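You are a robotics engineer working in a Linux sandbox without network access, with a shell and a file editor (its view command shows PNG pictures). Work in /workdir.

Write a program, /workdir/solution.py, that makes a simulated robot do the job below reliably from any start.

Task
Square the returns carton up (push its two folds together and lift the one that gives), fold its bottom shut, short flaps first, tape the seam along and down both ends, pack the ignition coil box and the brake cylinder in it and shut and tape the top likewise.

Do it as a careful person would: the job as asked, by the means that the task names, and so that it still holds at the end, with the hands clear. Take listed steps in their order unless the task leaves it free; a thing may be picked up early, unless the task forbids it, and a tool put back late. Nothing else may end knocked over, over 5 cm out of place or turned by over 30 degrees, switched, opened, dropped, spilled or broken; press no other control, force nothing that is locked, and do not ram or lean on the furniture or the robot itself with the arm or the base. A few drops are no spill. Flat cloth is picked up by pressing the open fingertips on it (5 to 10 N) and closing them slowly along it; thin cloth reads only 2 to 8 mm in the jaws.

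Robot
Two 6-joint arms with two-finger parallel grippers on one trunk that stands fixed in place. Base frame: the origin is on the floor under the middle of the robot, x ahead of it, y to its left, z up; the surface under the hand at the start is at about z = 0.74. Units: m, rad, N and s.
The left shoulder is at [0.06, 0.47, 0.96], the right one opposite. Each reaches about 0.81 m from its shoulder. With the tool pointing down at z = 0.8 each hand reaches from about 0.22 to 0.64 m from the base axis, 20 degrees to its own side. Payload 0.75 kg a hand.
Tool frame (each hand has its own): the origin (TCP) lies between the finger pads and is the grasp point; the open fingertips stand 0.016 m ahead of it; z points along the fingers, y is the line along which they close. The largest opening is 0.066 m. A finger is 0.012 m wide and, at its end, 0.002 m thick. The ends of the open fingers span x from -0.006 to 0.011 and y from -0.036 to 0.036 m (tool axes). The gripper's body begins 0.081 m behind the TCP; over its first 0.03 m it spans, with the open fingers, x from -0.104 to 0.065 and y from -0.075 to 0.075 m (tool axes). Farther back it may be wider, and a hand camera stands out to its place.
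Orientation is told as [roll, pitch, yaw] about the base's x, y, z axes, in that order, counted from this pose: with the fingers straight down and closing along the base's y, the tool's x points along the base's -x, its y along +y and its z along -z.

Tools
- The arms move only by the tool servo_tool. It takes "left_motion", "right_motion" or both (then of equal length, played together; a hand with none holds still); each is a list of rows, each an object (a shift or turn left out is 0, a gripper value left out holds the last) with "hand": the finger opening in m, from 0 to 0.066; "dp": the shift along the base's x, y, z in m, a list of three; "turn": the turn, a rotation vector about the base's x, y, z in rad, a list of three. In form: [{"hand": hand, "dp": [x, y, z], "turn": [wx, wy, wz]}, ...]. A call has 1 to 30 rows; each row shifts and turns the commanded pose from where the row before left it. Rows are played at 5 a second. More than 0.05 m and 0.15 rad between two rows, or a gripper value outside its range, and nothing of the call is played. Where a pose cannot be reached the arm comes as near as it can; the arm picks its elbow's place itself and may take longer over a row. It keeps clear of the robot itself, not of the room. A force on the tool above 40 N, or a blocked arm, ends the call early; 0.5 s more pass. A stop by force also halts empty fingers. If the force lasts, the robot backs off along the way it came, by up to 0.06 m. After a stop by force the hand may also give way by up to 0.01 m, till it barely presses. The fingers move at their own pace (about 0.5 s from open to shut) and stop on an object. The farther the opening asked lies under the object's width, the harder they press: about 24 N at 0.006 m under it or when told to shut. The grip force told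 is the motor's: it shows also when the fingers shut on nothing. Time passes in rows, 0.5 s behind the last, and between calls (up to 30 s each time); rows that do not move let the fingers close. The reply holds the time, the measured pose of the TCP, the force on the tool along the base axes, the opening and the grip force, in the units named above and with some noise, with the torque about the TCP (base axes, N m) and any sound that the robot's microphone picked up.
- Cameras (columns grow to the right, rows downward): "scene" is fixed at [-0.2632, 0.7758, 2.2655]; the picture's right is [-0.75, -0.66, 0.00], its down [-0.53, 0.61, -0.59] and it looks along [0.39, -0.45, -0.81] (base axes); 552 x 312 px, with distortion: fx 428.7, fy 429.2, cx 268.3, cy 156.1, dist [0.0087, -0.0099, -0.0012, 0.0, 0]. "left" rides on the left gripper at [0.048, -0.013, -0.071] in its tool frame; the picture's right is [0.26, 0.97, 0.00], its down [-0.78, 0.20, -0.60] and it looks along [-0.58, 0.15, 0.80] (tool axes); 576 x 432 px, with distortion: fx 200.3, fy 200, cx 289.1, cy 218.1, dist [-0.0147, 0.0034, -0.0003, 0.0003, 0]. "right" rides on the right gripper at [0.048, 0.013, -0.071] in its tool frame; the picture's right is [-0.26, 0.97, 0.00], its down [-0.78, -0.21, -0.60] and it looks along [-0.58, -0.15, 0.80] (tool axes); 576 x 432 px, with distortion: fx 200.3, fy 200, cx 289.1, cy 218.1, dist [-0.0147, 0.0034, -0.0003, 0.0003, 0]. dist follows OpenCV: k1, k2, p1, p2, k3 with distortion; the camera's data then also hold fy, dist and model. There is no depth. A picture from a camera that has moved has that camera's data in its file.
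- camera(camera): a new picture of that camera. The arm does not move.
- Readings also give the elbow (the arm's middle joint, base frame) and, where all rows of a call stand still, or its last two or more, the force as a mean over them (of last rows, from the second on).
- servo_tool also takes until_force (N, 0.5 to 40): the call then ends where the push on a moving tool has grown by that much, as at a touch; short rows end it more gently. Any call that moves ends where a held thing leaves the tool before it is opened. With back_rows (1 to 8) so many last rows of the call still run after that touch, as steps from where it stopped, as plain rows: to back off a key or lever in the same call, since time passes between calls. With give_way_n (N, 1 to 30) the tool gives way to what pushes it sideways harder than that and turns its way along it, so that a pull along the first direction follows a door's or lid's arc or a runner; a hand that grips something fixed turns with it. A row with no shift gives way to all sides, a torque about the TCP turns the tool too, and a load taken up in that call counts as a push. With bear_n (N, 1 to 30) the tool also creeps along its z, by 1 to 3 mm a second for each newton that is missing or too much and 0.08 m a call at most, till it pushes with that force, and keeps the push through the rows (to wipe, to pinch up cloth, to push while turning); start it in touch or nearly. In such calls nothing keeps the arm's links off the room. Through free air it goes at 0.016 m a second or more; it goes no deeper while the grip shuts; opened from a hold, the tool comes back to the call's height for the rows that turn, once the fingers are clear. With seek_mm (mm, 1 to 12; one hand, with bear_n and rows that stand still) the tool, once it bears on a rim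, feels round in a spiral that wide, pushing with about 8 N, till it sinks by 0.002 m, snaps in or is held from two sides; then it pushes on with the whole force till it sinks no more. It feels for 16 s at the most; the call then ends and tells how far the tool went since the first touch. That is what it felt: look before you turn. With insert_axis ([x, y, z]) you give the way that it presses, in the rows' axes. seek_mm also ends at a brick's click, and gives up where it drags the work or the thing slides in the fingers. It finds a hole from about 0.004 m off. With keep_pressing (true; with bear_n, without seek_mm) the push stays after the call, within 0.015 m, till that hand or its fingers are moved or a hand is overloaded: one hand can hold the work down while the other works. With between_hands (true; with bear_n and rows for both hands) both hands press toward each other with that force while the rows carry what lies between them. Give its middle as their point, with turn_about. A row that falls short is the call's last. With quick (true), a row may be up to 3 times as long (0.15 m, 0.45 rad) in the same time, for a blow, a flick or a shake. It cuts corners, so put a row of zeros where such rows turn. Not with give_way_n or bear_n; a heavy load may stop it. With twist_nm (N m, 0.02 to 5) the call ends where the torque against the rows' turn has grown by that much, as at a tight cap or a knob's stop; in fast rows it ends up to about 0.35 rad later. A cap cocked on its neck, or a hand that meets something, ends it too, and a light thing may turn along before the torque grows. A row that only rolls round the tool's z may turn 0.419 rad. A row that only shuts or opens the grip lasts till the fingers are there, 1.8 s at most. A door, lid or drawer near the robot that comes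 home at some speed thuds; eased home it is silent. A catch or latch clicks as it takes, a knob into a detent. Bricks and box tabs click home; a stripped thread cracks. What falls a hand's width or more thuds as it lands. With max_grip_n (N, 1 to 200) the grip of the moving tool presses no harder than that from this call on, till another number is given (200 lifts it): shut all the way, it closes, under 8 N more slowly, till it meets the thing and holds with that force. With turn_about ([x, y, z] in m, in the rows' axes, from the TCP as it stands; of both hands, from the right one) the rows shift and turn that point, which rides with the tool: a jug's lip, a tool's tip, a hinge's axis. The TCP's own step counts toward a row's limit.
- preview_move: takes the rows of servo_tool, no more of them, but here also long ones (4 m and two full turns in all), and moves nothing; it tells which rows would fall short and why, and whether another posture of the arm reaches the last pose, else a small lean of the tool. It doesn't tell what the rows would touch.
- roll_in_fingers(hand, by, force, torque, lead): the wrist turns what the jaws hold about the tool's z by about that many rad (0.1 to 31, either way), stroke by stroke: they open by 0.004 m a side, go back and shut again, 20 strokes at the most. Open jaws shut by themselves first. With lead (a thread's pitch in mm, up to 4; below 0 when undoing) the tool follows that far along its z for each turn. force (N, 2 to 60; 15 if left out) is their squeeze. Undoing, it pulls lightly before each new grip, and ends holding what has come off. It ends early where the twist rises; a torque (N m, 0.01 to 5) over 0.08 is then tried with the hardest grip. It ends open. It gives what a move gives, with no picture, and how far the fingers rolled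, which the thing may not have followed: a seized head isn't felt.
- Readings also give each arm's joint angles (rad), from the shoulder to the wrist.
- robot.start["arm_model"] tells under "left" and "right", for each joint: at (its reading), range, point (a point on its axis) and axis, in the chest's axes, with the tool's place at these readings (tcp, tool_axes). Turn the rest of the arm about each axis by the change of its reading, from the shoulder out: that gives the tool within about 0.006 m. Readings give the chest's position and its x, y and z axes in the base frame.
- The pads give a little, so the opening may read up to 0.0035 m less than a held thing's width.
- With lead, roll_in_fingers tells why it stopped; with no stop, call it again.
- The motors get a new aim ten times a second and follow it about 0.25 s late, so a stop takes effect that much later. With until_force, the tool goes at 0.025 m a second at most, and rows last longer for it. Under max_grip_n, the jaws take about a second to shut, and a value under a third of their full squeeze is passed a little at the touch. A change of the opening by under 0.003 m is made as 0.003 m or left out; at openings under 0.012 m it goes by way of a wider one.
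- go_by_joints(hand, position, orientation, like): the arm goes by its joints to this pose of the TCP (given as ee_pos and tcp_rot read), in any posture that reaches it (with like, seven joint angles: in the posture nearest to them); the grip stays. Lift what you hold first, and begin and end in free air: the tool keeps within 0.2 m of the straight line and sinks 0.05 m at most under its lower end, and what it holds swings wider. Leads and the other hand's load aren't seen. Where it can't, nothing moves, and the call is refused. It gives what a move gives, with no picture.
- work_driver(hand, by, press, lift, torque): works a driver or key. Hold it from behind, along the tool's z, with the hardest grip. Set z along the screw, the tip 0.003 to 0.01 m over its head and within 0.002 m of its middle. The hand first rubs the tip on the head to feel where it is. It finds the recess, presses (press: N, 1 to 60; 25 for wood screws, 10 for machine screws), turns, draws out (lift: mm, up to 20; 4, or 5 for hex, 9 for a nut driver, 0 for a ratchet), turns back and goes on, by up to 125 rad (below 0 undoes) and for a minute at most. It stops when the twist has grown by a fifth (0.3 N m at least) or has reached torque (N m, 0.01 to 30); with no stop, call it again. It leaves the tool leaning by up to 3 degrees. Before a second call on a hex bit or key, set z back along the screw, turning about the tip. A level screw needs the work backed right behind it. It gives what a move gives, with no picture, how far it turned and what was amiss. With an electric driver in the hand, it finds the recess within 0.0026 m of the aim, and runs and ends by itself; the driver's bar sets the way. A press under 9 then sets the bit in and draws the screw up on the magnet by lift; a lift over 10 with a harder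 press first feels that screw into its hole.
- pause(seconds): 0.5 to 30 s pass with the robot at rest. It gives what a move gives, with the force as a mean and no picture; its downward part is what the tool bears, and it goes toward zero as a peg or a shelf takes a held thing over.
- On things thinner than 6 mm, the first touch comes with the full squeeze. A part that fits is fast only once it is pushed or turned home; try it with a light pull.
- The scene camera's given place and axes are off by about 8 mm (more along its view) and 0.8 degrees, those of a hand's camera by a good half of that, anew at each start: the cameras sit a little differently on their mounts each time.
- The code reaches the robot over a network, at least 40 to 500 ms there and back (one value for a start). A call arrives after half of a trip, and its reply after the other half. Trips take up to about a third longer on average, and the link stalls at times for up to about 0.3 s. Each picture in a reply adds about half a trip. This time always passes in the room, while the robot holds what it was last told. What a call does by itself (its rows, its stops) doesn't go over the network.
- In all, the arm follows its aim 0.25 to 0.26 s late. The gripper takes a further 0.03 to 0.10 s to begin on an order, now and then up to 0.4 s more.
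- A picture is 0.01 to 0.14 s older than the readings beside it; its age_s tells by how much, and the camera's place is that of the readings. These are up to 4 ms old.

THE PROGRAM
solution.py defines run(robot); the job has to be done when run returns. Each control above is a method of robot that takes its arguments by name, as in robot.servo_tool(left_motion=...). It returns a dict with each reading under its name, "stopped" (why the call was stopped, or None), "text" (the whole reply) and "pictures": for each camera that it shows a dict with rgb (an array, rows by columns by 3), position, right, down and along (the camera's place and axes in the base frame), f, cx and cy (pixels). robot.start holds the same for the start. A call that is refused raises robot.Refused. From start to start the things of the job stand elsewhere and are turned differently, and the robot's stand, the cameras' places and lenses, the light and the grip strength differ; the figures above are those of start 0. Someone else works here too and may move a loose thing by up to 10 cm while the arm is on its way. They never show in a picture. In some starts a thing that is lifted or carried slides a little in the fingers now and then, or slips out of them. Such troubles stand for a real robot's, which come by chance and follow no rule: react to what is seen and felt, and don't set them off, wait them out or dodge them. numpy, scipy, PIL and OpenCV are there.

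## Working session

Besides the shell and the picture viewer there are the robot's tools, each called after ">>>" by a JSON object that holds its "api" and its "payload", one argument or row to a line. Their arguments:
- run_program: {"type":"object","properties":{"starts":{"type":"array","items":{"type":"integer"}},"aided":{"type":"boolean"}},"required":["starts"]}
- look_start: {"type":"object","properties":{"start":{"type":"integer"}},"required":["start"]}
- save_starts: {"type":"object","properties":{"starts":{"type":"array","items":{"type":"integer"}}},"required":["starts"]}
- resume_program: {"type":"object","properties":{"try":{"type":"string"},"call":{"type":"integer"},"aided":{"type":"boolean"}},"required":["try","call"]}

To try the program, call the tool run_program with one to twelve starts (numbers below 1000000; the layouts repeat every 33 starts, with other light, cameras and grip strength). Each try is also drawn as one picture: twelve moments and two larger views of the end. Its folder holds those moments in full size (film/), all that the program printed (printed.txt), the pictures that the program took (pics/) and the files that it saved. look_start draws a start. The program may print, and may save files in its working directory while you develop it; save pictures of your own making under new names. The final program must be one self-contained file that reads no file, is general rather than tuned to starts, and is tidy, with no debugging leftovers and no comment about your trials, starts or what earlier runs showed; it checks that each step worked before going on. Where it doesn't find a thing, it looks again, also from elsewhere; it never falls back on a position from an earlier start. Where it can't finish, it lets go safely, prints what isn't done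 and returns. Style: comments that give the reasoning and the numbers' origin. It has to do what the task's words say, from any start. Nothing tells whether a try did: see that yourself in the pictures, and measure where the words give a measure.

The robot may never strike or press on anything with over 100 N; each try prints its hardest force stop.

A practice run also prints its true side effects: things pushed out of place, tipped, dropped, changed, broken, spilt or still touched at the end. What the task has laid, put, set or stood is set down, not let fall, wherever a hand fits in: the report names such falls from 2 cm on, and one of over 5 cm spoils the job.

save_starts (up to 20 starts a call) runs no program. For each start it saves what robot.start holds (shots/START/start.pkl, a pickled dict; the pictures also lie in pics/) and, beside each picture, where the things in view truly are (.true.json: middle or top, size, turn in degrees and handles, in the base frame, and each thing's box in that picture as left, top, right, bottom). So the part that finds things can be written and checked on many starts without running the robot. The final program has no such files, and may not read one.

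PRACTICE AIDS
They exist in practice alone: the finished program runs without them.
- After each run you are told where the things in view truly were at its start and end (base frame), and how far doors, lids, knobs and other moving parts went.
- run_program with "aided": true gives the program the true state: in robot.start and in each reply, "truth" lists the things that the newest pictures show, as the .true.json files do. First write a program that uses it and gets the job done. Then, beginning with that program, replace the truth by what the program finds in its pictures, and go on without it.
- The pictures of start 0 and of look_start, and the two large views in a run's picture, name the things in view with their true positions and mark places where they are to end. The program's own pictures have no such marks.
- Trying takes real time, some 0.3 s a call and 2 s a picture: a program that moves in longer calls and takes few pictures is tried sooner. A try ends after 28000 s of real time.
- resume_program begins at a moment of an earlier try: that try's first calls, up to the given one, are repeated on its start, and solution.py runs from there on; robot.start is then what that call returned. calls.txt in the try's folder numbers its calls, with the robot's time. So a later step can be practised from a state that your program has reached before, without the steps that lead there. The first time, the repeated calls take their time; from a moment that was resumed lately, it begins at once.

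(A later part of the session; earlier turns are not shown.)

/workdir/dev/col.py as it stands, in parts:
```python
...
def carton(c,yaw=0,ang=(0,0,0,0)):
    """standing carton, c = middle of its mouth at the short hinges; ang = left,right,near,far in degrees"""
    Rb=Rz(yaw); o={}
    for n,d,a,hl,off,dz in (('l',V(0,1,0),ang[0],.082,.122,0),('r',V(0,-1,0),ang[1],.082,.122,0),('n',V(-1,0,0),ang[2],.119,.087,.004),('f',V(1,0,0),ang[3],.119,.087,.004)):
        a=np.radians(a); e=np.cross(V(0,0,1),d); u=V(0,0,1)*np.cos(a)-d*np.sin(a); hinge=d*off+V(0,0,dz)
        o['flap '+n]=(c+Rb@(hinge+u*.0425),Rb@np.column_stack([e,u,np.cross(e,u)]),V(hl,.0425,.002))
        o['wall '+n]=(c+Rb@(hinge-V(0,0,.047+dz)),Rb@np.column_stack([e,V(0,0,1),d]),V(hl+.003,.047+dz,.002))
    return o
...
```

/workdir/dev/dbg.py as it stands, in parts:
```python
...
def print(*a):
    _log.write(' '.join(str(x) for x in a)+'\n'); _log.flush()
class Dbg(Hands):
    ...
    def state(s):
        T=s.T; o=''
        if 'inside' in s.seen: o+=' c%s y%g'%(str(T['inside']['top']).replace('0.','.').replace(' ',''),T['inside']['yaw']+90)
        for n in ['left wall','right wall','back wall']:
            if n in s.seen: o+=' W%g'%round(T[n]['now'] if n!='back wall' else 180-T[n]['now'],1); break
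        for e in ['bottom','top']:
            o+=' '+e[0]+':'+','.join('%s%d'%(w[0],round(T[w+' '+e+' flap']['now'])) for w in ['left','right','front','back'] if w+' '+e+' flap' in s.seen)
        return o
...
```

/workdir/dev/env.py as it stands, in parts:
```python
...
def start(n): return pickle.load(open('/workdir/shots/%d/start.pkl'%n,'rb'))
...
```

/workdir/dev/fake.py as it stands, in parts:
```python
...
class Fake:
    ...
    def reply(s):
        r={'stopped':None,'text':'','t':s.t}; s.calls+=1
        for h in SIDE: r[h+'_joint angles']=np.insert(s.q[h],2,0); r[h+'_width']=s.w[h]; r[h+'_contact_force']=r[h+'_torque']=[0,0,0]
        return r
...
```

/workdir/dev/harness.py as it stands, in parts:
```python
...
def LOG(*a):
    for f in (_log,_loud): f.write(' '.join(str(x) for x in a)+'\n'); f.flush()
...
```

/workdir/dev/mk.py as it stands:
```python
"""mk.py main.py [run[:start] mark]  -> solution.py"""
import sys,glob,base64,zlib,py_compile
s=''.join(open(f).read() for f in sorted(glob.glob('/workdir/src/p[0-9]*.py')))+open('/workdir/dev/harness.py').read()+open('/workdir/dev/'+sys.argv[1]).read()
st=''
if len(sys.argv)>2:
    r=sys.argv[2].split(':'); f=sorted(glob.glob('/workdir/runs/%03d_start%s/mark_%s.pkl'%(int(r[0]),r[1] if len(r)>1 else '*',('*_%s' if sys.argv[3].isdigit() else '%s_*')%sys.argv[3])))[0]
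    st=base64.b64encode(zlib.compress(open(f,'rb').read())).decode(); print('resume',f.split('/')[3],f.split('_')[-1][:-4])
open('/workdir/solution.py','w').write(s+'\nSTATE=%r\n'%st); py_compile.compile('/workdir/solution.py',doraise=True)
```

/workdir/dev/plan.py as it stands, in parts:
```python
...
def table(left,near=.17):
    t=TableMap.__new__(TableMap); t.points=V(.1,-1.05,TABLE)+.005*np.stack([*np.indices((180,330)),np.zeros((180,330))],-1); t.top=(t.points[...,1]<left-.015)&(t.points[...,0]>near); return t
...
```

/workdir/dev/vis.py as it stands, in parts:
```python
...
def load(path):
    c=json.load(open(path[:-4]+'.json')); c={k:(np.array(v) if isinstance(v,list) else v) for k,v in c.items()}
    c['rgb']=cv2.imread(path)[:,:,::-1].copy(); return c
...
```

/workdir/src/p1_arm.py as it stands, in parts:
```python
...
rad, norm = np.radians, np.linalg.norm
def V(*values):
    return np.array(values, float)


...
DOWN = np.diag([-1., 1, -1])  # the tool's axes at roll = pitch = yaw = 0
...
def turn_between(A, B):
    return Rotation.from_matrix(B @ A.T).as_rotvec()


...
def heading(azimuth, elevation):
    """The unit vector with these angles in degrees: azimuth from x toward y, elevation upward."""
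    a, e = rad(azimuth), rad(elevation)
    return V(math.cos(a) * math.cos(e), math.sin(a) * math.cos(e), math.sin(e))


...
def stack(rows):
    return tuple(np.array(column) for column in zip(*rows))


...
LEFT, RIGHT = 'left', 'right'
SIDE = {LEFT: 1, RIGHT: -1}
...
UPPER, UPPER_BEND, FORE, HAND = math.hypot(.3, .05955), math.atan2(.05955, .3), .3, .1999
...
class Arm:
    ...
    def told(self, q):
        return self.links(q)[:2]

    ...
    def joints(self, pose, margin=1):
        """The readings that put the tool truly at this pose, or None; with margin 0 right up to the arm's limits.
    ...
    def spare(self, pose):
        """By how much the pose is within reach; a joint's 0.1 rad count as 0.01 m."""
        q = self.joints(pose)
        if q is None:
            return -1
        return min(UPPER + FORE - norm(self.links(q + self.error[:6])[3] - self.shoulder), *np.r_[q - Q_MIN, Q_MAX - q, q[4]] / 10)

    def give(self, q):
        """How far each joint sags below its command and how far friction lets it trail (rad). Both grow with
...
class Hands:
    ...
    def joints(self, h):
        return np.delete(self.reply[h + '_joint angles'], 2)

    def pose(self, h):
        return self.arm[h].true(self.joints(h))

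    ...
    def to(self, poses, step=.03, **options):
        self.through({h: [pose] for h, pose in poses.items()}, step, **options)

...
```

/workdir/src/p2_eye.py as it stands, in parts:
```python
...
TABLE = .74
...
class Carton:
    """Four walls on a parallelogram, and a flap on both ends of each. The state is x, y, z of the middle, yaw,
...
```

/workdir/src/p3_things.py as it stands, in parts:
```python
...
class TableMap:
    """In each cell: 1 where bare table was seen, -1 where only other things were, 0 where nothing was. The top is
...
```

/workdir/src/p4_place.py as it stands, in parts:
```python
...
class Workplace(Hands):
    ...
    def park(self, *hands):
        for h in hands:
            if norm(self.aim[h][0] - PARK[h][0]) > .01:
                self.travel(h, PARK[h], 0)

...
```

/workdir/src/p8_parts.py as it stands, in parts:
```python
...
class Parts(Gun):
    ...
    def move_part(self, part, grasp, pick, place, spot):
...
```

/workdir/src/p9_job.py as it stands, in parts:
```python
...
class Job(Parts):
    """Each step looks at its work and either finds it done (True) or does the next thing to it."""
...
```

```bash
cd /workdir; cat src/p4_place.py
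```

```text
# ---------------------------------------------------------------------------------------------- moving and looking

PARK = {h: (V(.35, .42 * side, 1.09), DOWN) for h, side in SIDE.items()}

# Middles and spans (x, y, yaw) of the table beside the carton, within the arms' reach.
PARTS_AREA, GUN_AREA = (V(.52, .25, 0), (.28, .23, 90)), (V(.48, -.66, 0), (.23, .2, 60))


class Workplace(Hands):
    """Knows what stands around, finds clear ways through it, and takes pictures."""

    def __init__(self, robot):
        super().__init__(robot)
        self.carton, self.table, self.gun_place, self.casts = None, None, None, {}
        self.gun = Thing('tape gun', .029, GUN)
        self.coil, self.brake = Thing('ignition coil box', 0, COIL_BOX), Thing('brake cylinder', 0, BRAKE_CYLINDER)
        self.load = {h: np.zeros((0, 4)) for h in SIDE}  # balls that fill what a hand holds, in the tool's axes
        # Boxes by name. Till it is seen, the leaflet is taken to stand as near as leaves room for the flat carton.
        self.things = leaflet_boxes((.45, -.15, 0), .4)

    def room(self, carton=True):
        boxes = [TABLE_TOP, *DECK, *self.things.values()]
        return stack(boxes + (list(zip(*self.carton.boards())) if carton and self.carton else []))

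    def balls(self, h, q, width=None):
        middles, radii = self.arm[h].balls(q, self.width(h) if width is None else width)
        p, R = self.arm[h].true(q)
        return np.vstack([middles, p + self.load[h][:, :3] @ R.T]), np.r_[radii, self.load[h][:, 3]]

    def gap(self, h, q, width, room):
        middles, radii = self.arm[h].balls(q, width)
        return (box_distance(middles, room).min(1) - radii).min()

    def clearance(self, h, width=None, carton=True):
        """A function that tells how far the arm at joint angles q is from the room and from the other arm."""
        other = LEFT if h == RIGHT else RIGHT
        room, (others, sizes) = self.room(carton), self.balls(other, self.joints(other))

        def gap(q):
            middles, radii = self.balls(h, q, width)
            apart = (norm(middles[:, None] - others, axis=2) - sizes).min(1) - .01
            return (np.minimum(box_distance(middles, room).min(1), apart) - radii).min()
        return gap

    def travel(self, h, pose, width=None, margin=.025):
        """Goes to the pose by the joints, by way of up to two raised poses if the direct way is not clear."""
        arm, gap = self.arm[h], self.clearance(h, None if width is None else max(width, self.width(h)))
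        start, goal = self.q[h], arm.joints(pose)
        if goal is None:
            raise Trouble(f'the {h} hand cannot reach {np.round(pose[0], 2)}')
        ends = [(arm.true(q)[0], gap(q)) for q in (start, goal)]

        def clear(a, b):  # near an end the way may be as tight as the end itself
            return all(gap(q) > min(margin, *(g - .003 + .2 * norm(arm.true(q)[0] - p) for p, g in ends))
                       for q in self.sweep(h, a, b))

        def raised(pose):
            poses = [shifted(backed(pose, back), Z * up + Y * SIDE[h] * out)
                     for back, up, out in itertools.product((0, .06), (0, .06, .13, .22), (0, .12))]
            return [q for q in map(arm.joints, poses[1:] + [PARK[h]]) if q is not None and gap(q) > margin]

        ways = [[start, goal]]
        if not clear(start, goal):
            firsts = [start] + [q for q in raised(self.aim[h]) if clear(start, q)]
            lasts = [goal] + [q for q in raised(pose) if clear(q, goal)]
            park = arm.joints(PARK[h])
            ways = [[start, a, *c, b, goal] for a in firsts for b in lasts for c in ([], [park])]
            ways.sort(key=lambda way: norm(np.diff(way, axis=0) * V(2, 2, 2, 1, 1, .5), axis=1).sum())
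        for way in ways:
            if all(clear(a, b) for a, b in zip(way[1:-2], way[2:-1])):
                path = [q for a, b in zip(way, way[1:]) if a is not b for q in self.sweep(h, a, b)]
                return self.play({h: [arm.true(q) for q in path + [goal]]},
                                 grip=None if width is None else {h: width}, free=True)
        raise Trouble(f'no clear way for the {h} hand to {np.round(pose[0], 2)}')

    def park(self, *hands):
        for h in hands:
            if norm(self.aim[h][0] - PARK[h][0]) > .01:
                self.travel(h, PARK[h], 0)

    def let_go(self, h):
        self.holding.discard(h)
        self.load[h], self.nose[h], self.burden[h] = np.zeros((0, 4)), Z * TIP, (0 * Z, 0 * Z)

    def retreat(self):
        """After a mishap: takes the pushes off and draws the hands back and up, as far as they can go."""
        for h in SIDE:
            with contextlib.suppress(Trouble):
                self.to({h: self.pose(h)}, .01, push={h: 0 * Z})
            if self.width(h) < .01:
                self.let_go(h)
        for h in SIDE:
            for back, up in ((0, .12), (0, .06)) if h in self.holding else ((.03, .1), (.07, .04), (.04, 0)):
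                with contextlib.suppress(Trouble):
                    self.to({h: shifted(backed(self.aim[h], back), Z * up)}, .015, free=True)
                    break
        for h in [h for h in SIDE if h not in self.holding]:
            with contextlib.suppress(Trouble):
                self.park(h)

    def hiding(self, camera, loads=True):
        """Boxes that hold the parts of the arms that the camera may see."""
        boxes = []
        for h, arm in self.arm.items():
            q, (p, R), spare = self.joints(h), self.pose(h), .001 if h == camera else .008
            parts = [((0, s * (self.width(h) / 2 + half[1] - .003), z), half) for s in (1, -1) for z, half in (
                (.008, (.011, .005, .01)), (-.01, (.017, .009, .01)), (-.03, (.025, .013, .011)), (-.06, (.03, .016, .02)))]
            parts += [(ball[:3], [.85 * ball[3]] * 3) for ball in self.load[h] if loads]
            if h != camera:
                parts += [((0, 0, -.096), (.024, .077, .017)), ((-.02, 0, -.15), (.085, .035, .075))]
                _, _, elbow, wrist = arm.links(q)
                boxes += [((a + b) / 2, frame(b - a, V(.1, .2, 1)), V(.05, .05, norm(b - a) / 2 + .04))
                          for a, b in ((elbow, wrist), (arm.shoulder, elbow))]
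            boxes += [(p + R @ V(*middle), R, V(*half) + spare) for middle, half in parts]
        return boxes

    def picture(self, camera):
        view = View(self.call('camera', camera=camera)['pictures'][camera], self.casts.get(camera))
        view.hidden, self.casts[camera] = self.hiding(camera), view.cast
        if camera in SIDE:
            view.hand, view.q = camera, self.joints(camera)
            p, R = self.arm[camera].told(view.q)
            view.mount = R.T @ (view.pose[0] - p), R.T @ view.pose[1]
            view.pose = self.arm[camera].camera(view.q, view.mount)
        return view

    def viewpoints(self, h, target, distances, elevations, azimuths=range(0, 360, 30)):
        """Joint angles, clear of everything, that put the target in the half of the picture that the fingers
        leave free: that is 5 degrees off the tool's axis, seen from the camera."""
        gap, out = self.clearance(h, 0), []
        for distance, elevation, azimuth, roll in itertools.product(distances, elevations, azimuths, range(0, 360, 40)):
            R = frame(-heading(azimuth, elevation), heading(azimuth + 90, 0)) @ about(Z, roll) @ about(Y, 5)
            q = self.arm[h].joints((target + distance * heading(azimuth, elevation) - R @ V(.048, 0, -.071), R))
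            if q is not None and q[4] > .3 and .6 < q[2] < 2.6 and q[1] > -.8 and abs(q[5]) < 2.7 and abs(q[3]) < 1.8 and gap(q) > .04:
                out.append(q)
        return out

    def look(self, h, target, azimuth, elevation, distance):
        """A picture from about this direction."""
        if h in self.holding:
            raise Trouble(f'the {h} hand is not free')
        choice = self.viewpoints(h, target, (distance, distance + .08), (elevation - 10, elevation, elevation + 12),
                                 azimuth + V(-50, -25, 0, 25, 50))
        choice = choice or self.viewpoints(h, target, (distance, distance + .15), (35, 50, 65))
        wish = target + distance * heading(azimuth, elevation)

        def cost(q):
            p, R = self.arm[h].true(q)
            return 10 * norm(p + R @ V(.048, 0, -.071) - wish) + .3 * norm(q - self.q[h]) + abs(R[2, 1])

        for q in sorted(choice, key=cost)[:4]:
            with contextlib.suppress(Trouble):
                self.travel(h, self.arm[h].true(q), 0)
                return self.picture(h)
        raise Trouble(f'the {h} hand cannot look at {np.round(target, 2)}')

    def locate(self, thing, views, near, span, **options):
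        others = [*DECK, *self.things.values(), *zip(*self.carton.boards())]
        return thing.locate(views, near, span, self.table, others, **options)

    def find(self, h, thing, near, span, distance, **options):
        """Two pictures from above, and more from other sides while those do not show the thing."""
        self.things.pop(thing.name, None)
        views, toward = [], np.degrees(math.atan2(*(self.arm[h].shoulder[:2] - near[:2])[::-1]))
        for azimuths in ((-45, 45), (-100, 100)):
            views += [self.look(h, thing.box(near)[0], toward + azimuth, 62, distance) for azimuth in azimuths]
            quality = self.locate(thing, views, near, span, **options)
            LOG('  find', thing.name, thing.spot, round(quality, 2))
            if quality > .4:
                self.things[thing.name] = thing.box()
                return True
        thing.spot = None
        return False

    def see_thing(self, h, thing, areas, **options):
        """Measures it from near by: where it was last seen, else wherever it shows in one of the areas."""
        for area in [None, *areas]:
            if area:
                self.find(h, thing, *area, .42, **options)
            if thing.spot is not None and self.find(h, thing, thing.spot, (.1, .1, 30), .26, **options):
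                return
        raise Trouble(f'the {thing.name} is not found')

    def still_there(self, h, thing):
        """A last look from just above it, as someone may have moved it meanwhile."""
        others = [box for name, box in self.things.items() if name != thing.name]
        view = self.picture(h)
        gains = Match([view], thing.colours, 2, others).covered(placed(thing.pose(), thing.solids))
        quality = gains.sum() / (abs(gains).sum() + 50)
        LOG('  still there', thing.name, round(quality, 2), round(abs(gains).sum()))
        if quality < .3 and abs(gains).sum() > 100:
            raise Trouble(f'the {thing.name} has been moved')

    def find_flat_carton(self, lean):
        """Looks from above in three ways, with the arms out of the fixed camera's way."""
        self.park(*SIDE)
        views = [self.picture('scene'), self.picture(LEFT)]
        for place, pitch in ((V(.3, -.17, 1.13), 0), (V(.33, -.2, 1.13), -22)):
            self.travel(RIGHT, (place, about(X, lean) @ about(Y, pitch) @ DOWN))
            views.append(self.picture(RIGHT))
        self.carton = Carton(.38, -.2, 0)
        self.carton.search(Match(views, [cardboard], 4, DECK), (.2, .25, 40))

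    def calibrate(self):
        """Finds each arm's errors from ten pictures of the flat carton, taken in postures as unlike as can be.
        That brings the hands from 2 to 6 degrees off to within about 2 mm. Gives the pictures."""
        views = []
        for h in (RIGHT, LEFT):
            choice = np.array(self.viewpoints(h, self.carton.pose()[0], (.27, .35, .46), (48, 62, 78)))
            choice, weights = choice[[self.arm[h].true(q)[0][2] > .9 for q in choice]], V(1.5, 1.5, 1.5, 1.5, 1.5, .7)
            chosen = [choice[norm(choice - self.q[h], axis=1).argmin()]]
            while len(chosen) < 10:
                chosen.append(choice[norm((choice[:, None] - chosen) * weights, axis=2).min(1).argmax()])
            while chosen:
                q = chosen.pop(int(np.argmin(norm(chosen - self.q[h], axis=1))))
                self.travel(h, self.arm[h].true(q))
                views.append(self.picture(h))
            self.park(h)

        def scene(x):
            state, errors = self.carton.state.copy(), dict(zip(SIDE, x[3:].reshape(2, -1)))
            state[[0, 1, 3]] = x[:3]
            return self.carton.boards(state), [self.arm[v.hand].camera(v.q, v.mount, errors[v.hand]) for v in views]

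        x, hits = track(views, scene, np.r_[self.carton.state[[0, 1, 3]], np.zeros(36)],
                           np.r_[.03, .03, 6, Arm.SPREAD, Arm.SPREAD], (36, 28, 20, 14, 8, 5, 3, 3))
        LOG('calib', [(int(h.sum()), len(h)) for h in hits], x[:3], *np.round(x[3:].reshape(2, -1) * 1000).astype(int))
        if sum(h.sum() < .5 * len(h) for h in hits) > 1:
            raise Trouble('the flat carton is not found')
        self.carton.state[[0, 1, 3]] = x[:3]
        for h, error in zip(SIDE, x[3:].reshape(2, -1)):
            self.arm[h].error = error
            self.aim[h] = self.arm[h].true(self.q[h])
        for view in views:
            view.pose = self.arm[view.hand].camera(view.q, view.mount)
        return views

    def survey(self, views):
        """Maps the table, and finds the leaflet and where things lie that the hands must keep clear of."""
        views = views + [self.look(h, V(x, y, TABLE), azimuth, 58, .42) for h, x, y, azimuth in (
            (LEFT, .35, .25, 110), (LEFT, .5, .3, 200), (LEFT, .65, .2, 160), (RIGHT, .55, -.35, 215),
            (RIGHT, .45, -.65, 90), (RIGHT, .6, -.65, 170))]
        self.things = leaflet_boxes(TableMap(views).leaflet())
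        self.table = TableMap(views, self.things.values())
        for h, thing, area in ((RIGHT, self.gun, GUN_AREA), (LEFT, self.coil, PARTS_AREA), (LEFT, self.brake, PARTS_AREA)):
            quality = self.locate(thing, views, *area)
            LOG('  survey', thing.name, thing.spot, round(quality, 2))
            if quality < .4 and not self.find(h, thing, *area, .42):
                raise Trouble(f'the {thing.name} is not found')
            self.things[thing.name] = thing.box()
        self.park(*SIDE)
```

```bash
cd /workdir/runs; grep -n 'plan\|find ' 098_start5/log.txt | tail -22 | cut -c1-200 | head -8; awk '/^#45[6-9]|^#46[0-9]|^#47[0-4]|NOTE #467/' 098_start5/loud.txt | cut -c1-170; echo ==== 25; grep -n 'plan\|TROUBLE' 098_start25/log.txt | cut -c1-200;  awk '/^#4[6-9][0-9]|^#50[0-3]|NOTE #499|heard/' 098_start25/loud.txt | tail -36 | cut -c1-170
```

```text
9:  find ignition coil box [  0.5521   0.1521 -76.8266] 0.78
12:  find brake cylinder [  0.2948   0.0896 -82.8465] 0.79
13:  plan brake cylinder [  0.2948   0.0896 -82.8465] (array([0.66, 0.24, 0.  ]), np.float64(0.0049), array([ 0.26,  0.  , -0.97]), [np.float64(0.072), np.float64(0.018)])
16:  find brake cylinder [ 0.6594  0.2407 -0.3524] 0.8
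74:  find tape gun [ 0.5472 -0.7643 -2.6137] 0.75
86:  find tape gun [ 0.5537 -0.7508 -3.0701] 0.75
115:  find brake cylinder [ 0.6592  0.2402 -1.2489] 0.8
116:  plan brake cylinder [ 0.6592  0.2402 -1.2489] (array([ 0.3596, -0.0396, -0.4469]), np.float64(0.0011), array([ 0.26, -0.17, -0.95]), [np.float64(0.034), np.float64(0.028)])
#456 move_part>travel L(643,253,859) e1,2,-1 F0,0,3 w50 i(553,152,767)y-76 b(660,239,763)y0
#458 move_part>settle L(642,252,857) e-1,1,-3 F4,0,3 w50 i(553,152,767)y-76 b(660,239,763)y0
#459 move_part>settle L(641,252,856) e-1,0,-3 F-11,3,-1 w50 i(553,152,767)y-76 b(660,239,763)y0
#460 move_part>settle L(642,252,858) e0,0,-1 F-12,4,-1 w50 i(553,152,767)y-76 b(660,239,763)y0
#461 move_part>settle L(642,252,857) e-1,1,-3 F-10,4,-1 w50 i(553,152,767)y-76 b(660,239,763)y0
#462 pack>move_part L(657,242,783) e2,-1,7 F-13,4,2 w50 i(553,152,767)y-76 b(660,239,763)y0
#463 pack>move_part L(658,241,777) e2,-2,4 F-10,4,1 w50 i(553,152,767)y-76 b(660,239,763)y0
#464 pack>move_part L(656,242,772) e1,0,0 F4,0,5 w31 i(553,152,767)y-76 b(661,238,763)y-1
#465 pack>move_part L(655,242,772) e0,0,-1 F3,-1,5 w31 i(553,152,767)y-76 b(661,238,763)y-1
#466 pack>move_part L(639,253,852) e-3,2,-8 F16,-6,-6 w31 i(553,152,767)y-76 b(644,248,843)y-1
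  NOTE #467 ['stopped in row 9 (left hand): the force on the tool passed its limit at 40 N'] w 31,0
#467 set_down>travel L(570,157,950) e0,0,0 F-12,9,-7 w31 i(553,152,767)y-76 b(574,152,941)y-1
#468 retreat>retreat L(574,161,953) e4,4,3 F-2,1,-7 w31 i(553,152,767)y-76 b(578,156,942)y0
#469 retreat>retreat R(350,-421,1089) e-1,0,0 F0,0,-3 w0 i(553,152,767)y-76 b(578,156,943)y0
#469 retreat>retreat L(574,161,953) e4,4,3 F-2,0,-7 w31 i(553,152,767)y-76 b(578,156,943)y0
#469 retreat>retreat L(574,161,953) e4,4,3 F-2,0,-7 w31 i(553,152,767)y-76 b(578,156,943)y0
#470 retreat>retreat R(350,-422,1221) e0,-1,3 F-6,-2,-6 w0 i(553,152,767)y-76 b(578,156,944)y0
#471 park>travel R(350,-420,1092) e0,0,2 F6,2,3 w0 i(553,152,767)y-76 b(578,156,944)y0
#472 set_down>travel L(647,258,865) e4,7,5 F4,-1,-1 w31 i(553,152,767)y-76 b(652,253,855)y0
#473 retreat>set_down L(651,242,798) e-1,-3,6 F-12,5,0 w31 i(553,152,767)y-76 b(656,238,789)y-1
#474 retreat>set_down L(655,243,788) e0,0,2 F-15,5,-1 w31 i(553,152,767)y-76 b(661,238,779)y-1
==== 25
13:  plan brake cylinder [  0.4495   0.1359 -78.0726] (array([  0.5 ,   0.08, 150.  ]), np.float64(0.0062), array([-0.26,  0.  , -0.97]), [np.float64(0.03), np.float64(0.053)])
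120:  plan brake cylinder [  0.4951   0.08   149.8925] None
121:  plan brake cylinder [  0.4951   0.08   149.8925] None
128:  plan brake cylinder [ 0.5268  0.1269 77.6847] None
129:  plan brake cylinder [ 0.5268  0.1269 77.6847] None
131:!! TROUBLE pack a move was cut short (stopped in row 8 (left hand): the force on the tool passed its limit at 40 N (the readings are from after the stop); the commanded pose is now the measured on
137:  plan brake cylinder [ 0.527   0.1273 77.8535] None
138:  plan brake cylinder [ 0.527   0.1273 77.8535] None
144:!! TROUBLE pack the carton is not found
149:!! TROUBLE pack the carton is not found
154:!! TROUBLE pack the carton is not found
      heard: rip, rip, rip
      heard: rip
      heard: rip
      heard: rip
      heard: snap
#460 park>travel L(351,421,1090) e1,1,0 F-5,1,-4 w0 c(338,4,792) y-1.2 W89.3 b:l95,r93,f90,b90 t:l0,r0,f-26,b-20
#461 park>travel R(348,-419,1092) e-2,1,2 F-5,0,-4 w0 c(338,4,792) y-1.2 W89.3 b: t:l0,r0
#462 look>travel L(248,125,1049) e-1,-2,-3 F2,-6,2 w0 c(338,4,792) y-1.2 W89.3 b:l95,r93,f90,b90 t:l0,r0,f-26,b-20
#464 look>travel R(239,-111,1051) e1,0,-1 F2,6,2 w0 c(338,4,792) y-1.2 W89.3 b:l95,r93,f90,b90 t:l0,r0,f-26,b-20
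#466 park>travel L(349,422,1093) e-1,2,3 F-5,1,-4 w0 c(338,4,792) y-1.2 W89.3 b:l95,r93,f90,b90 t:l0,r0,f-26,b-20
#467 park>travel R(350,-419,1091) e0,1,1 F-4,0,-4 w0 c(338,4,792) y-1.2 W89.3 b: t:l0,r0
#468 look>travel R(335,-7,1027) e0,-1,-1 F-7,-10,-4 w0 c(338,4,792) y-1.2 W89.3 b:l95,r93,f90,b90 t:l0,r0,f-26,b-20
#470 look>travel L(406,124,994) e-1,0,0 F-6,6,-2 w0 c(338,4,792) y-1.2 W89.3 b:l95,r93,f90,b90 t:l0,r0,f-26,b-20
#472 look>travel L(498,205,904) e3,1,-3 F2,0,2 w0 c(338,4,792) y-1.2 W89.3 b:l95,r93,f90,b90 t:l0,f-26,b-20
#474 look>travel L(440,181,916) e-3,-2,2 F7,-4,-2 w0 l(340,126,792) W89.3 b:l95,r93,f90,b90 t:l0,f-26,b-20
#476 park>travel R(352,-418,1089) e2,2,-1 F5,1,3 w0 l(340,126,792) W89.3 b:l95,r93,f90,b90 t:l0,f-26,b-20
#477 rake_nearer>travel L(492,106,818) e-2,-2,1 F0,0,2 w0 i(547,209,767)y-125 b(494,86,763)y150
#479 move_aside>rake_nearer L(474,75,790) e0,2,-1 F-8,6,2 w0 i(547,209,767)y-125 b(494,86,763)y150
#480 move_aside>rake_nearer L(481,72,787) e7,-1,10 F-6,2,20 w0 i(547,209,767)y-125 b(494,86,763)y150
#481 move_aside>rake_nearer L(527,154,788) e-7,-23,11 F-11,-5,17 w0 i(601,287,767)y-126 b(527,125,763)y89
#482 move_aside>rake_nearer L(531,172,827) e1,3,0 F12,-4,-4 w0 i(602,293,767)y-126 b(526,131,763)y79
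#483 look>travel L(249,125,1054) e0,-1,1 F4,-6,2 w0 l(340,126,792) W89.3 b:l95,r93,f90,b90 t:l0,f-26,b-20
#485 look>travel R(237,-113,1052) e-1,-3,0 F3,5,1 w0 c(338,4,792) y-1.2 W89.3 b:l95,r93,f90,b90 t:l0,r0,f-26,b-20
#487 park>travel L(352,418,1092) e2,-2,2 F-5,0,-4 w0 c(338,4,792) y-1.2 W89.3 b:l95,r93,f90,b90 t:l0,r0,f-26,b-20
#488 park>travel R(352,-416,1086) e2,4,-4 F-5,0,-3 w0 c(338,4,792) y-1.2 W89.3 b: t:l0,r0
#489 look>travel R(332,-8,1030) e-3,-2,2 F-6,-9,-4 w0 c(338,4,792) y-1.2 W89.3 b:l95,r93,f90,b90 t:l0,r0,f-26,b-20
#491 look>travel L(407,124,996) e0,2,2 F-6,5,-1 w0 c(338,4,792) y-1.2 W89.3 b:l95,r93,f90,b90 t:l0,r0,f-26,b-20
#493 look>travel L(529,304,904) e-1,-1,-3 F1,-1,3 w0 c(338,4,792) y-1.2 W89.3 b:l95,r93,f90,b90 t:l0,f-26,b-20
#495 look>travel L(503,176,944) e-1,-2,-1 F-6,6,-1 w0 l(340,126,792) W89.3 b:l95,r93,f90,b90 t:l0,f-26,b-20
#497 park>travel R(349,-418,1091) e-1,2,1 F5,1,3 w0 l(340,126,792) W89.3 b:l95,r93,f90,b90 t:l0,f-26,b-20
  NOTE #499 ['stopped in row 8 (left hand): the force on the tool passed its limit at 40 N'] w 0,0
#499 rake_nearer>travel L(521,129,872) e0,0,0 F-2,2,2 w0 i(602,293,767)y-126 b(526,131,763)y79
#500 retreat>retreat L(522,130,873) e1,1,1 F2,-1,-4 w0 l(345,121,792) W89.3 b:l95,r93,f90,b90 t:l3,f-26,b-20
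#501 retreat>retreat R(348,-418,1091) e-1,0,1 F3,1,0 w0 l(345,121,792) W89.3 b:l94,r93,f90,b90 t:l2,f-26,b-20
#502 retreat>retreat L(503,134,1002) e2,-1,10 F1,0,-5 w0 l(345,121,792) W89.3 b:l94,r93,f90,b90 t:l2,f-26,b-20
#503 retreat>retreat R(349,-418,1224) e0,0,4 F-5,-1,-6 w0 l(345,121,792) W89.3 b:l94,r93,f90,b90 t:l2,f-26,b-20
```

View /workdir/runs/098_start25/film.png

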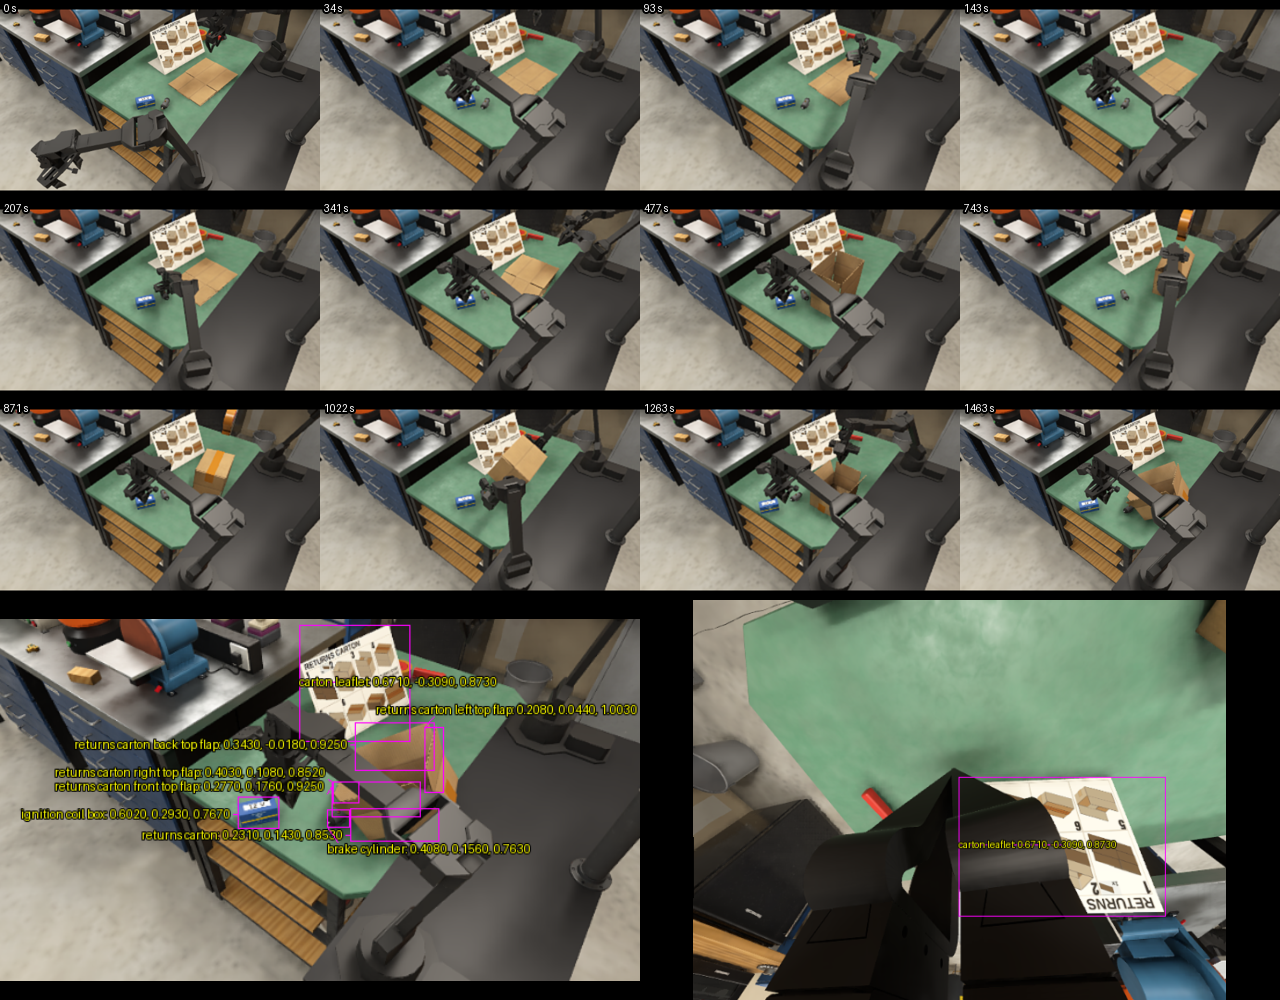

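```bash
cd /workdir; sed -n '466,470p' runs/098_start5/calls.txt | cut -c1-400; cat dev/t_loc.py | head -20; cat dev/fake.py; ls runs/098_start5 | grep mark | tr '\n' ' '
```

```text
466 1048.6 s servo_tool
467 1051.1 s servo_tool
468 1052.0 s servo_tool
469 1052.8 s servo_tool
470 1055.2 s servo_tool
from env import *
def mark(run,st,n):
    d=pickle.load(open(glob.glob('/workdir/runs/%03d_start%d/mark_*_%d.pkl'%(run,st,n))[0],'rb'))
    tb=TableMap.__new__(TableMap); tb.cells,tb.top=d['cells'][0],d['cells'][1]>0; tb.points=V(.1,-1.05,TABLE)+.005*np.stack([*np.indices((180,330)),np.zeros((180,330))],-1)
    return d,tb
def tim(tb): return np.dstack([np.uint8(tb.cells*100+127),np.uint8(tb.top*200),np.uint8(tb.cells*100+127)])[::-1,::-1]
if __name__=='__main__':
  d,tb=mark(97,16,78); d2,tb2=mark(97,10,600); ims=[tim(tb),tim(tb2)]
  vs=[ld(97,16,n) for n in (67,69)]; print([v.cast for v in vs],d['casts']); others=[*DECK,*vs[0].things.values(),*zip(*cart(vs[0]).boards())]
  g=Thing('tape gun',.029,GUN); print(g.locate(vs,*GUN_AREA,tb,others),g.spot)
  for v in vs: ims.append(np.uint8(np.dstack([v.gains(orange,1,others),v.gains(green,1,others),v.gains(red,1,others)])*127+127)[:270])
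  ns=lst(97,10,'see_thing'); ns=[n for n in ns if 600<n<639]; print(ns)
  for n in ns[:4]:
    v=ld(97,10,n); ims.append(v.rgb[:270,:,::-1]); print(v.T.get('ignition coil box'),list(v.things))
  sheet(ims,4,size=(330,180))
"""Kinematic stand-in for the robot: checks code paths and reach offline."""
from env import *
class Fake:
    def __init__(s,n=0):
        s.start=start(n); s.q={h:np.delete(s.start[h+'_joint angles'],2) for h in SIDE}; s.arm={h:Arm(h) for h in SIDE}
        s.cmd={h:s.arm[h].told(s.q[h]-s.arm[h].give(s.q[h])[0]) for h in SIDE}; s.w={h:.066 for h in SIDE}; s.t=0; s.calls=0
    def reply(s):
        r={'stopped':None,'text':'','t':s.t}; s.calls+=1
        for h in SIDE: r[h+'_joint angles']=np.insert(s.q[h],2,0); r[h+'_width']=s.w[h]; r[h+'_contact_force']=r[h+'_torque']=[0,0,0]
        return r
    def servo_tool(s,**kw):
        for h in SIDE:
            for row in kw.get(h+'_motion',[]):
                s.cmd[h]=s.cmd[h][0]+row['dp'],turn(row['turn'])@s.cmd[h][1]; s.w[h]=row.get('hand',s.w[h]); s.t+=.2
            q=s.arm[h].joints(s.cmd[h])
            if q is not None: s.q[h]=q+s.arm[h].give(q)[0]
        return s.reply()
    def camera(s,camera):
        r=s.reply(); r['pictures']={camera:s.start['pictures'][camera]}; return r

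mark_clear_table_100.pkl mark_clear_table_68.pkl mark_clear_table_73.pkl mark_crease_flaps_207.pkl mark_crease_flaps_250.pkl mark_lay_strip_281.pkl mark_lay_strip_321.pkl mark_pack_440.pkl mark_pack_484.pkl mark_pack_529.pkl mark_pack_573.pkl mark_pack_606.pkl mark_pack_635.pkl mark_pack_665.pkl mark_pack_698.pkl mark_place_for_taping_256.pkl mark_place_for_taping_274.pkl mark_ready_gun_287.pkl mark_ready_gun_327.pkl mark_return_gun_362.pkl mark_return_gun_372.pkl mark_seal_207.pkl mark_seal_377.pkl mark_spread_flaps_417.pkl mark_spread_flaps_434.pkl mark_square_up_105.pkl mark_square_up_123.pkl mark_square_up_150.pkl mark_square_up_177.pkl mark_stand_up_183.pkl mark_stand_up_201.pkl mark_stand_up_389.pkl mark_stand_up_407.pkl 
```

```bash
cd /workdir/dev; cat > rec.py <<'E'
"""rebuilds a Job from a mark, on the kinematic stand-in"""
from fake import *
def job(run,st,n):
    d=pickle.load(open(glob.glob('/workdir/runs/%03d_start%d/mark_*_%d.pkl'%(run,st,n))[0],'rb'))
    f=Fake(0); f.q=dict(d['q']); f.cmd=dict(d['sent']); f.start=dict(f.reply(),pictures=f.start['pictures']); s=Job(f)
    for h,e in d.pop('arm').items(): s.arm[h].error=e
    c=d.pop('carton')
    for k,v in d.pop('spots',{}).items(): getattr(s,k).spot=v
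    if c: s.carton=Carton(0,0,0); s.carton.__dict__.update(c)
    cells=d.pop('cells',None)
    if cells is not None: s.table=TableMap.__new__(TableMap); s.table.cells,s.table.top=cells[0],cells[1]>0; s.table.points=V(.1,-1.05,TABLE)+.005*np.stack([*np.indices((180,330)),np.zeros((180,330))],-1)
    s.__dict__.update(d); s.touch=lambda *a,**k:None; s.still_there=lambda *a,**k:None; s.model=s.tell=s.guntell=lambda *a:None
    return s
def Jf(arm,q):
    p,R=arm.told(q); J=np.zeros((6,6))
    for i in range(6):
        p2,R2=arm.told(q+1e-5*np.eye(6)[i]); J[:,i]=np.r_[p2-p,turn_between(R,R2)]/1e-5
    return np.linalg.inv(J.T)[:3]
if __name__=='__main__':
    s=job(98,5,440); p,R=s.carton.pose(); part=s.brake; part.spot=V(.6592,.2402,-1.25)
    plan=s.plan(part,[(0,V(*(p+R@V(x,-.04,0))[:2],s.carton.state[3])) for x in (-.013,.013)])
    s.width=lambda h:.031; pl=s.play
    def play(paths,*a,**k):
        if LEFT in s.holding and sys._getframe(1).f_code.co_name=='travel':
            arm=s.arm[LEFT]; q0=s.q[LEFT]
            for i,ps in enumerate(paths[LEFT]):
                q=arm.joints(ps); tau=np.sign(q-q0)*arm.give(q)[1]*arm.STIFFNESS
                print(i+1,np.round(ps[0],3),np.round(q,2),np.round(q-q0,2),'%.3f'%arm.spare(ps),np.round(norm(Jf(arm,q)@tau)),np.round(norm(Jf(arm,q)@(q-q0)*5),1)); q0=q
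        return pl(paths,*a,**k)
    s.play=play; s.move_part(part,*plan)
E
python3 rec.py
```

```text
  plan brake cylinder [ 0.6592  0.2402 -1.25  ] (array([ 0.3599, -0.0396, -0.585 ]), np.float64(0.001), array([ 0.26, -0.17, -0.95]), [np.float64(0.034), np.float64(0.028)])
1 [0.64  0.253 0.897] [0.31 0.84 0.83 0.14 1.17 0.24] [-0.   -0.04 -0.05 -0.    0.09  0.01] 0.030 9.0 4.0
2 [0.635 0.257 0.935] [0.31 0.8  0.78 0.14 1.26 0.25] [-0.   -0.04 -0.05 -0.    0.09  0.01] 0.025 9.0 4.4
3 [0.628 0.261 0.974] [0.31 0.75 0.73 0.14 1.35 0.25] [-0.   -0.04 -0.05 -0.    0.09  0.01] 0.021 9.0 4.9
4 [0.627 0.262 0.977] [0.31 0.75 0.72 0.14 1.36 0.26] [-0.   -0.   -0.   -0.    0.01  0.  ] 0.021 9.0 0.3
5 [0.613 0.23  0.978] [0.37 0.74 0.73 0.12 1.36 0.32] [ 0.06 -0.01  0.01 -0.02  0.    0.07] 0.022 52.0 1.3
6 [0.596 0.199 0.979] [0.44 0.74 0.74 0.1  1.36 0.39] [ 0.07 -0.01  0.01 -0.02  0.    0.07] 0.022 52.0 1.3
7 [0.578 0.168 0.98 ] [0.5  0.73 0.74 0.07 1.36 0.46] [ 0.07 -0.01  0.01 -0.02  0.    0.07] 0.023 51.0 1.4
8 [0.557 0.137 0.981] [0.57 0.72 0.75 0.05 1.37 0.53] [ 0.07 -0.01  0.01 -0.02  0.    0.07] 0.023 50.0 1.4
9 [0.534 0.108 0.983] [0.64 0.72 0.76 0.03 1.37 0.6 ] [ 0.07 -0.01  0.01 -0.02  0.    0.07] 0.024 50.0 1.5
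10 [0.508 0.079 0.984] [0.71 0.71 0.76 0.01 1.37 0.67] [ 0.07 -0.01  0.01 -0.02  0.    0.07] 0.024 49.0 1.5
11 [0.48  0.051 0.986] [ 0.79  0.7   0.77 -0.01  1.37  0.75] [ 0.07 -0.01  0.01 -0.02  0.    0.08] 0.025 48.0 1.6
12 [0.454 0.029 0.987] [ 0.85  0.7   0.78 -0.03  1.37  0.81] [ 0.06 -0.01  0.01 -0.02  0.    0.07] 0.026 48.0 1.4
13 [0.427 0.007 0.989] [ 0.92  0.69  0.78 -0.05  1.38  0.88] [ 0.07 -0.01  0.01 -0.02  0.    0.07] 0.026 47.0 1.4
14 [ 0.398 -0.013  0.991] [ 0.98  0.69  0.79 -0.07  1.38  0.95] [ 0.07 -0.01  0.01 -0.02  0.    0.07] 0.027 47.0 1.5
15 [ 0.367 -0.031  0.993] [ 1.05  0.68  0.8  -0.1   1.38  1.02] [ 0.07 -0.01  0.01 -0.02  0.    0.07] 0.027 46.0 1.5
16 [ 0.356 -0.037  0.993] [ 1.08  0.68  0.8  -0.1   1.38  1.05] [ 0.02 -0.    0.   -0.01  0.    0.03] 0.028 46.0 0.5
17 [ 0.356 -0.037  0.993] [ 1.08  0.68  0.8  -0.1   1.38  1.05] [0. 0. 0. 0. 0. 0.] 0.028 0.0 0.0
```

```bash
cd /workdir/dev; cat > x1.py <<'E'
def Jf(arm,q):
    p,R=arm.told(q); J=np.zeros((6,6))
    for i in range(6):
        p2,R2=arm.told(q+1e-5*np.eye(6)[i]); J[:,i]=np.r_[p2-p,turn_between(R,R2)]/1e-5
    return np.linalg.inv(J.T)[:3]
def main(s):
    global LOG
    s.things={}; s.park(*SIDE); arm=s.arm[LEFT]; L=LOG; LOG=lambda *a:None
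    def pose(sp,el,az=-25): return arm.shoulder+(UPPER+FORE-sp)*heading(az,el)-Z*HAND,DOWN
    for el in (12,22):
      for step in (.001,.005):
        o='el %d step %g:'%(el,step)
        try: s.to({LEFT:pose(.07,el)},.01,free=True)
        except Trouble: o+=' (cut)'
        seq=(.05,.04,.032,.026,.02,.015,.01,.006)
        for sp in seq+seq[-2::-1]:
            q0=s.q[LEFT]; q=arm.joints(pose(sp,el)); t=np.sign(q-q0)*arm.give(q)[1]*arm.STIFFNESS
            try: s.to({LEFT:pose(sp,el)},step); r=''
            except Trouble: r='STOP@%.0f'%(1000*arm.spare(s.pose(LEFT)))
            o+=' %d[%.0f|%.0f]%s'%(1000*sp,norm(Jf(arm,q)@t),norm(s.reply['left_contact_force']),r)
        L(o)
E
python3 mk.py x1.py
```

```text
(no output)
```

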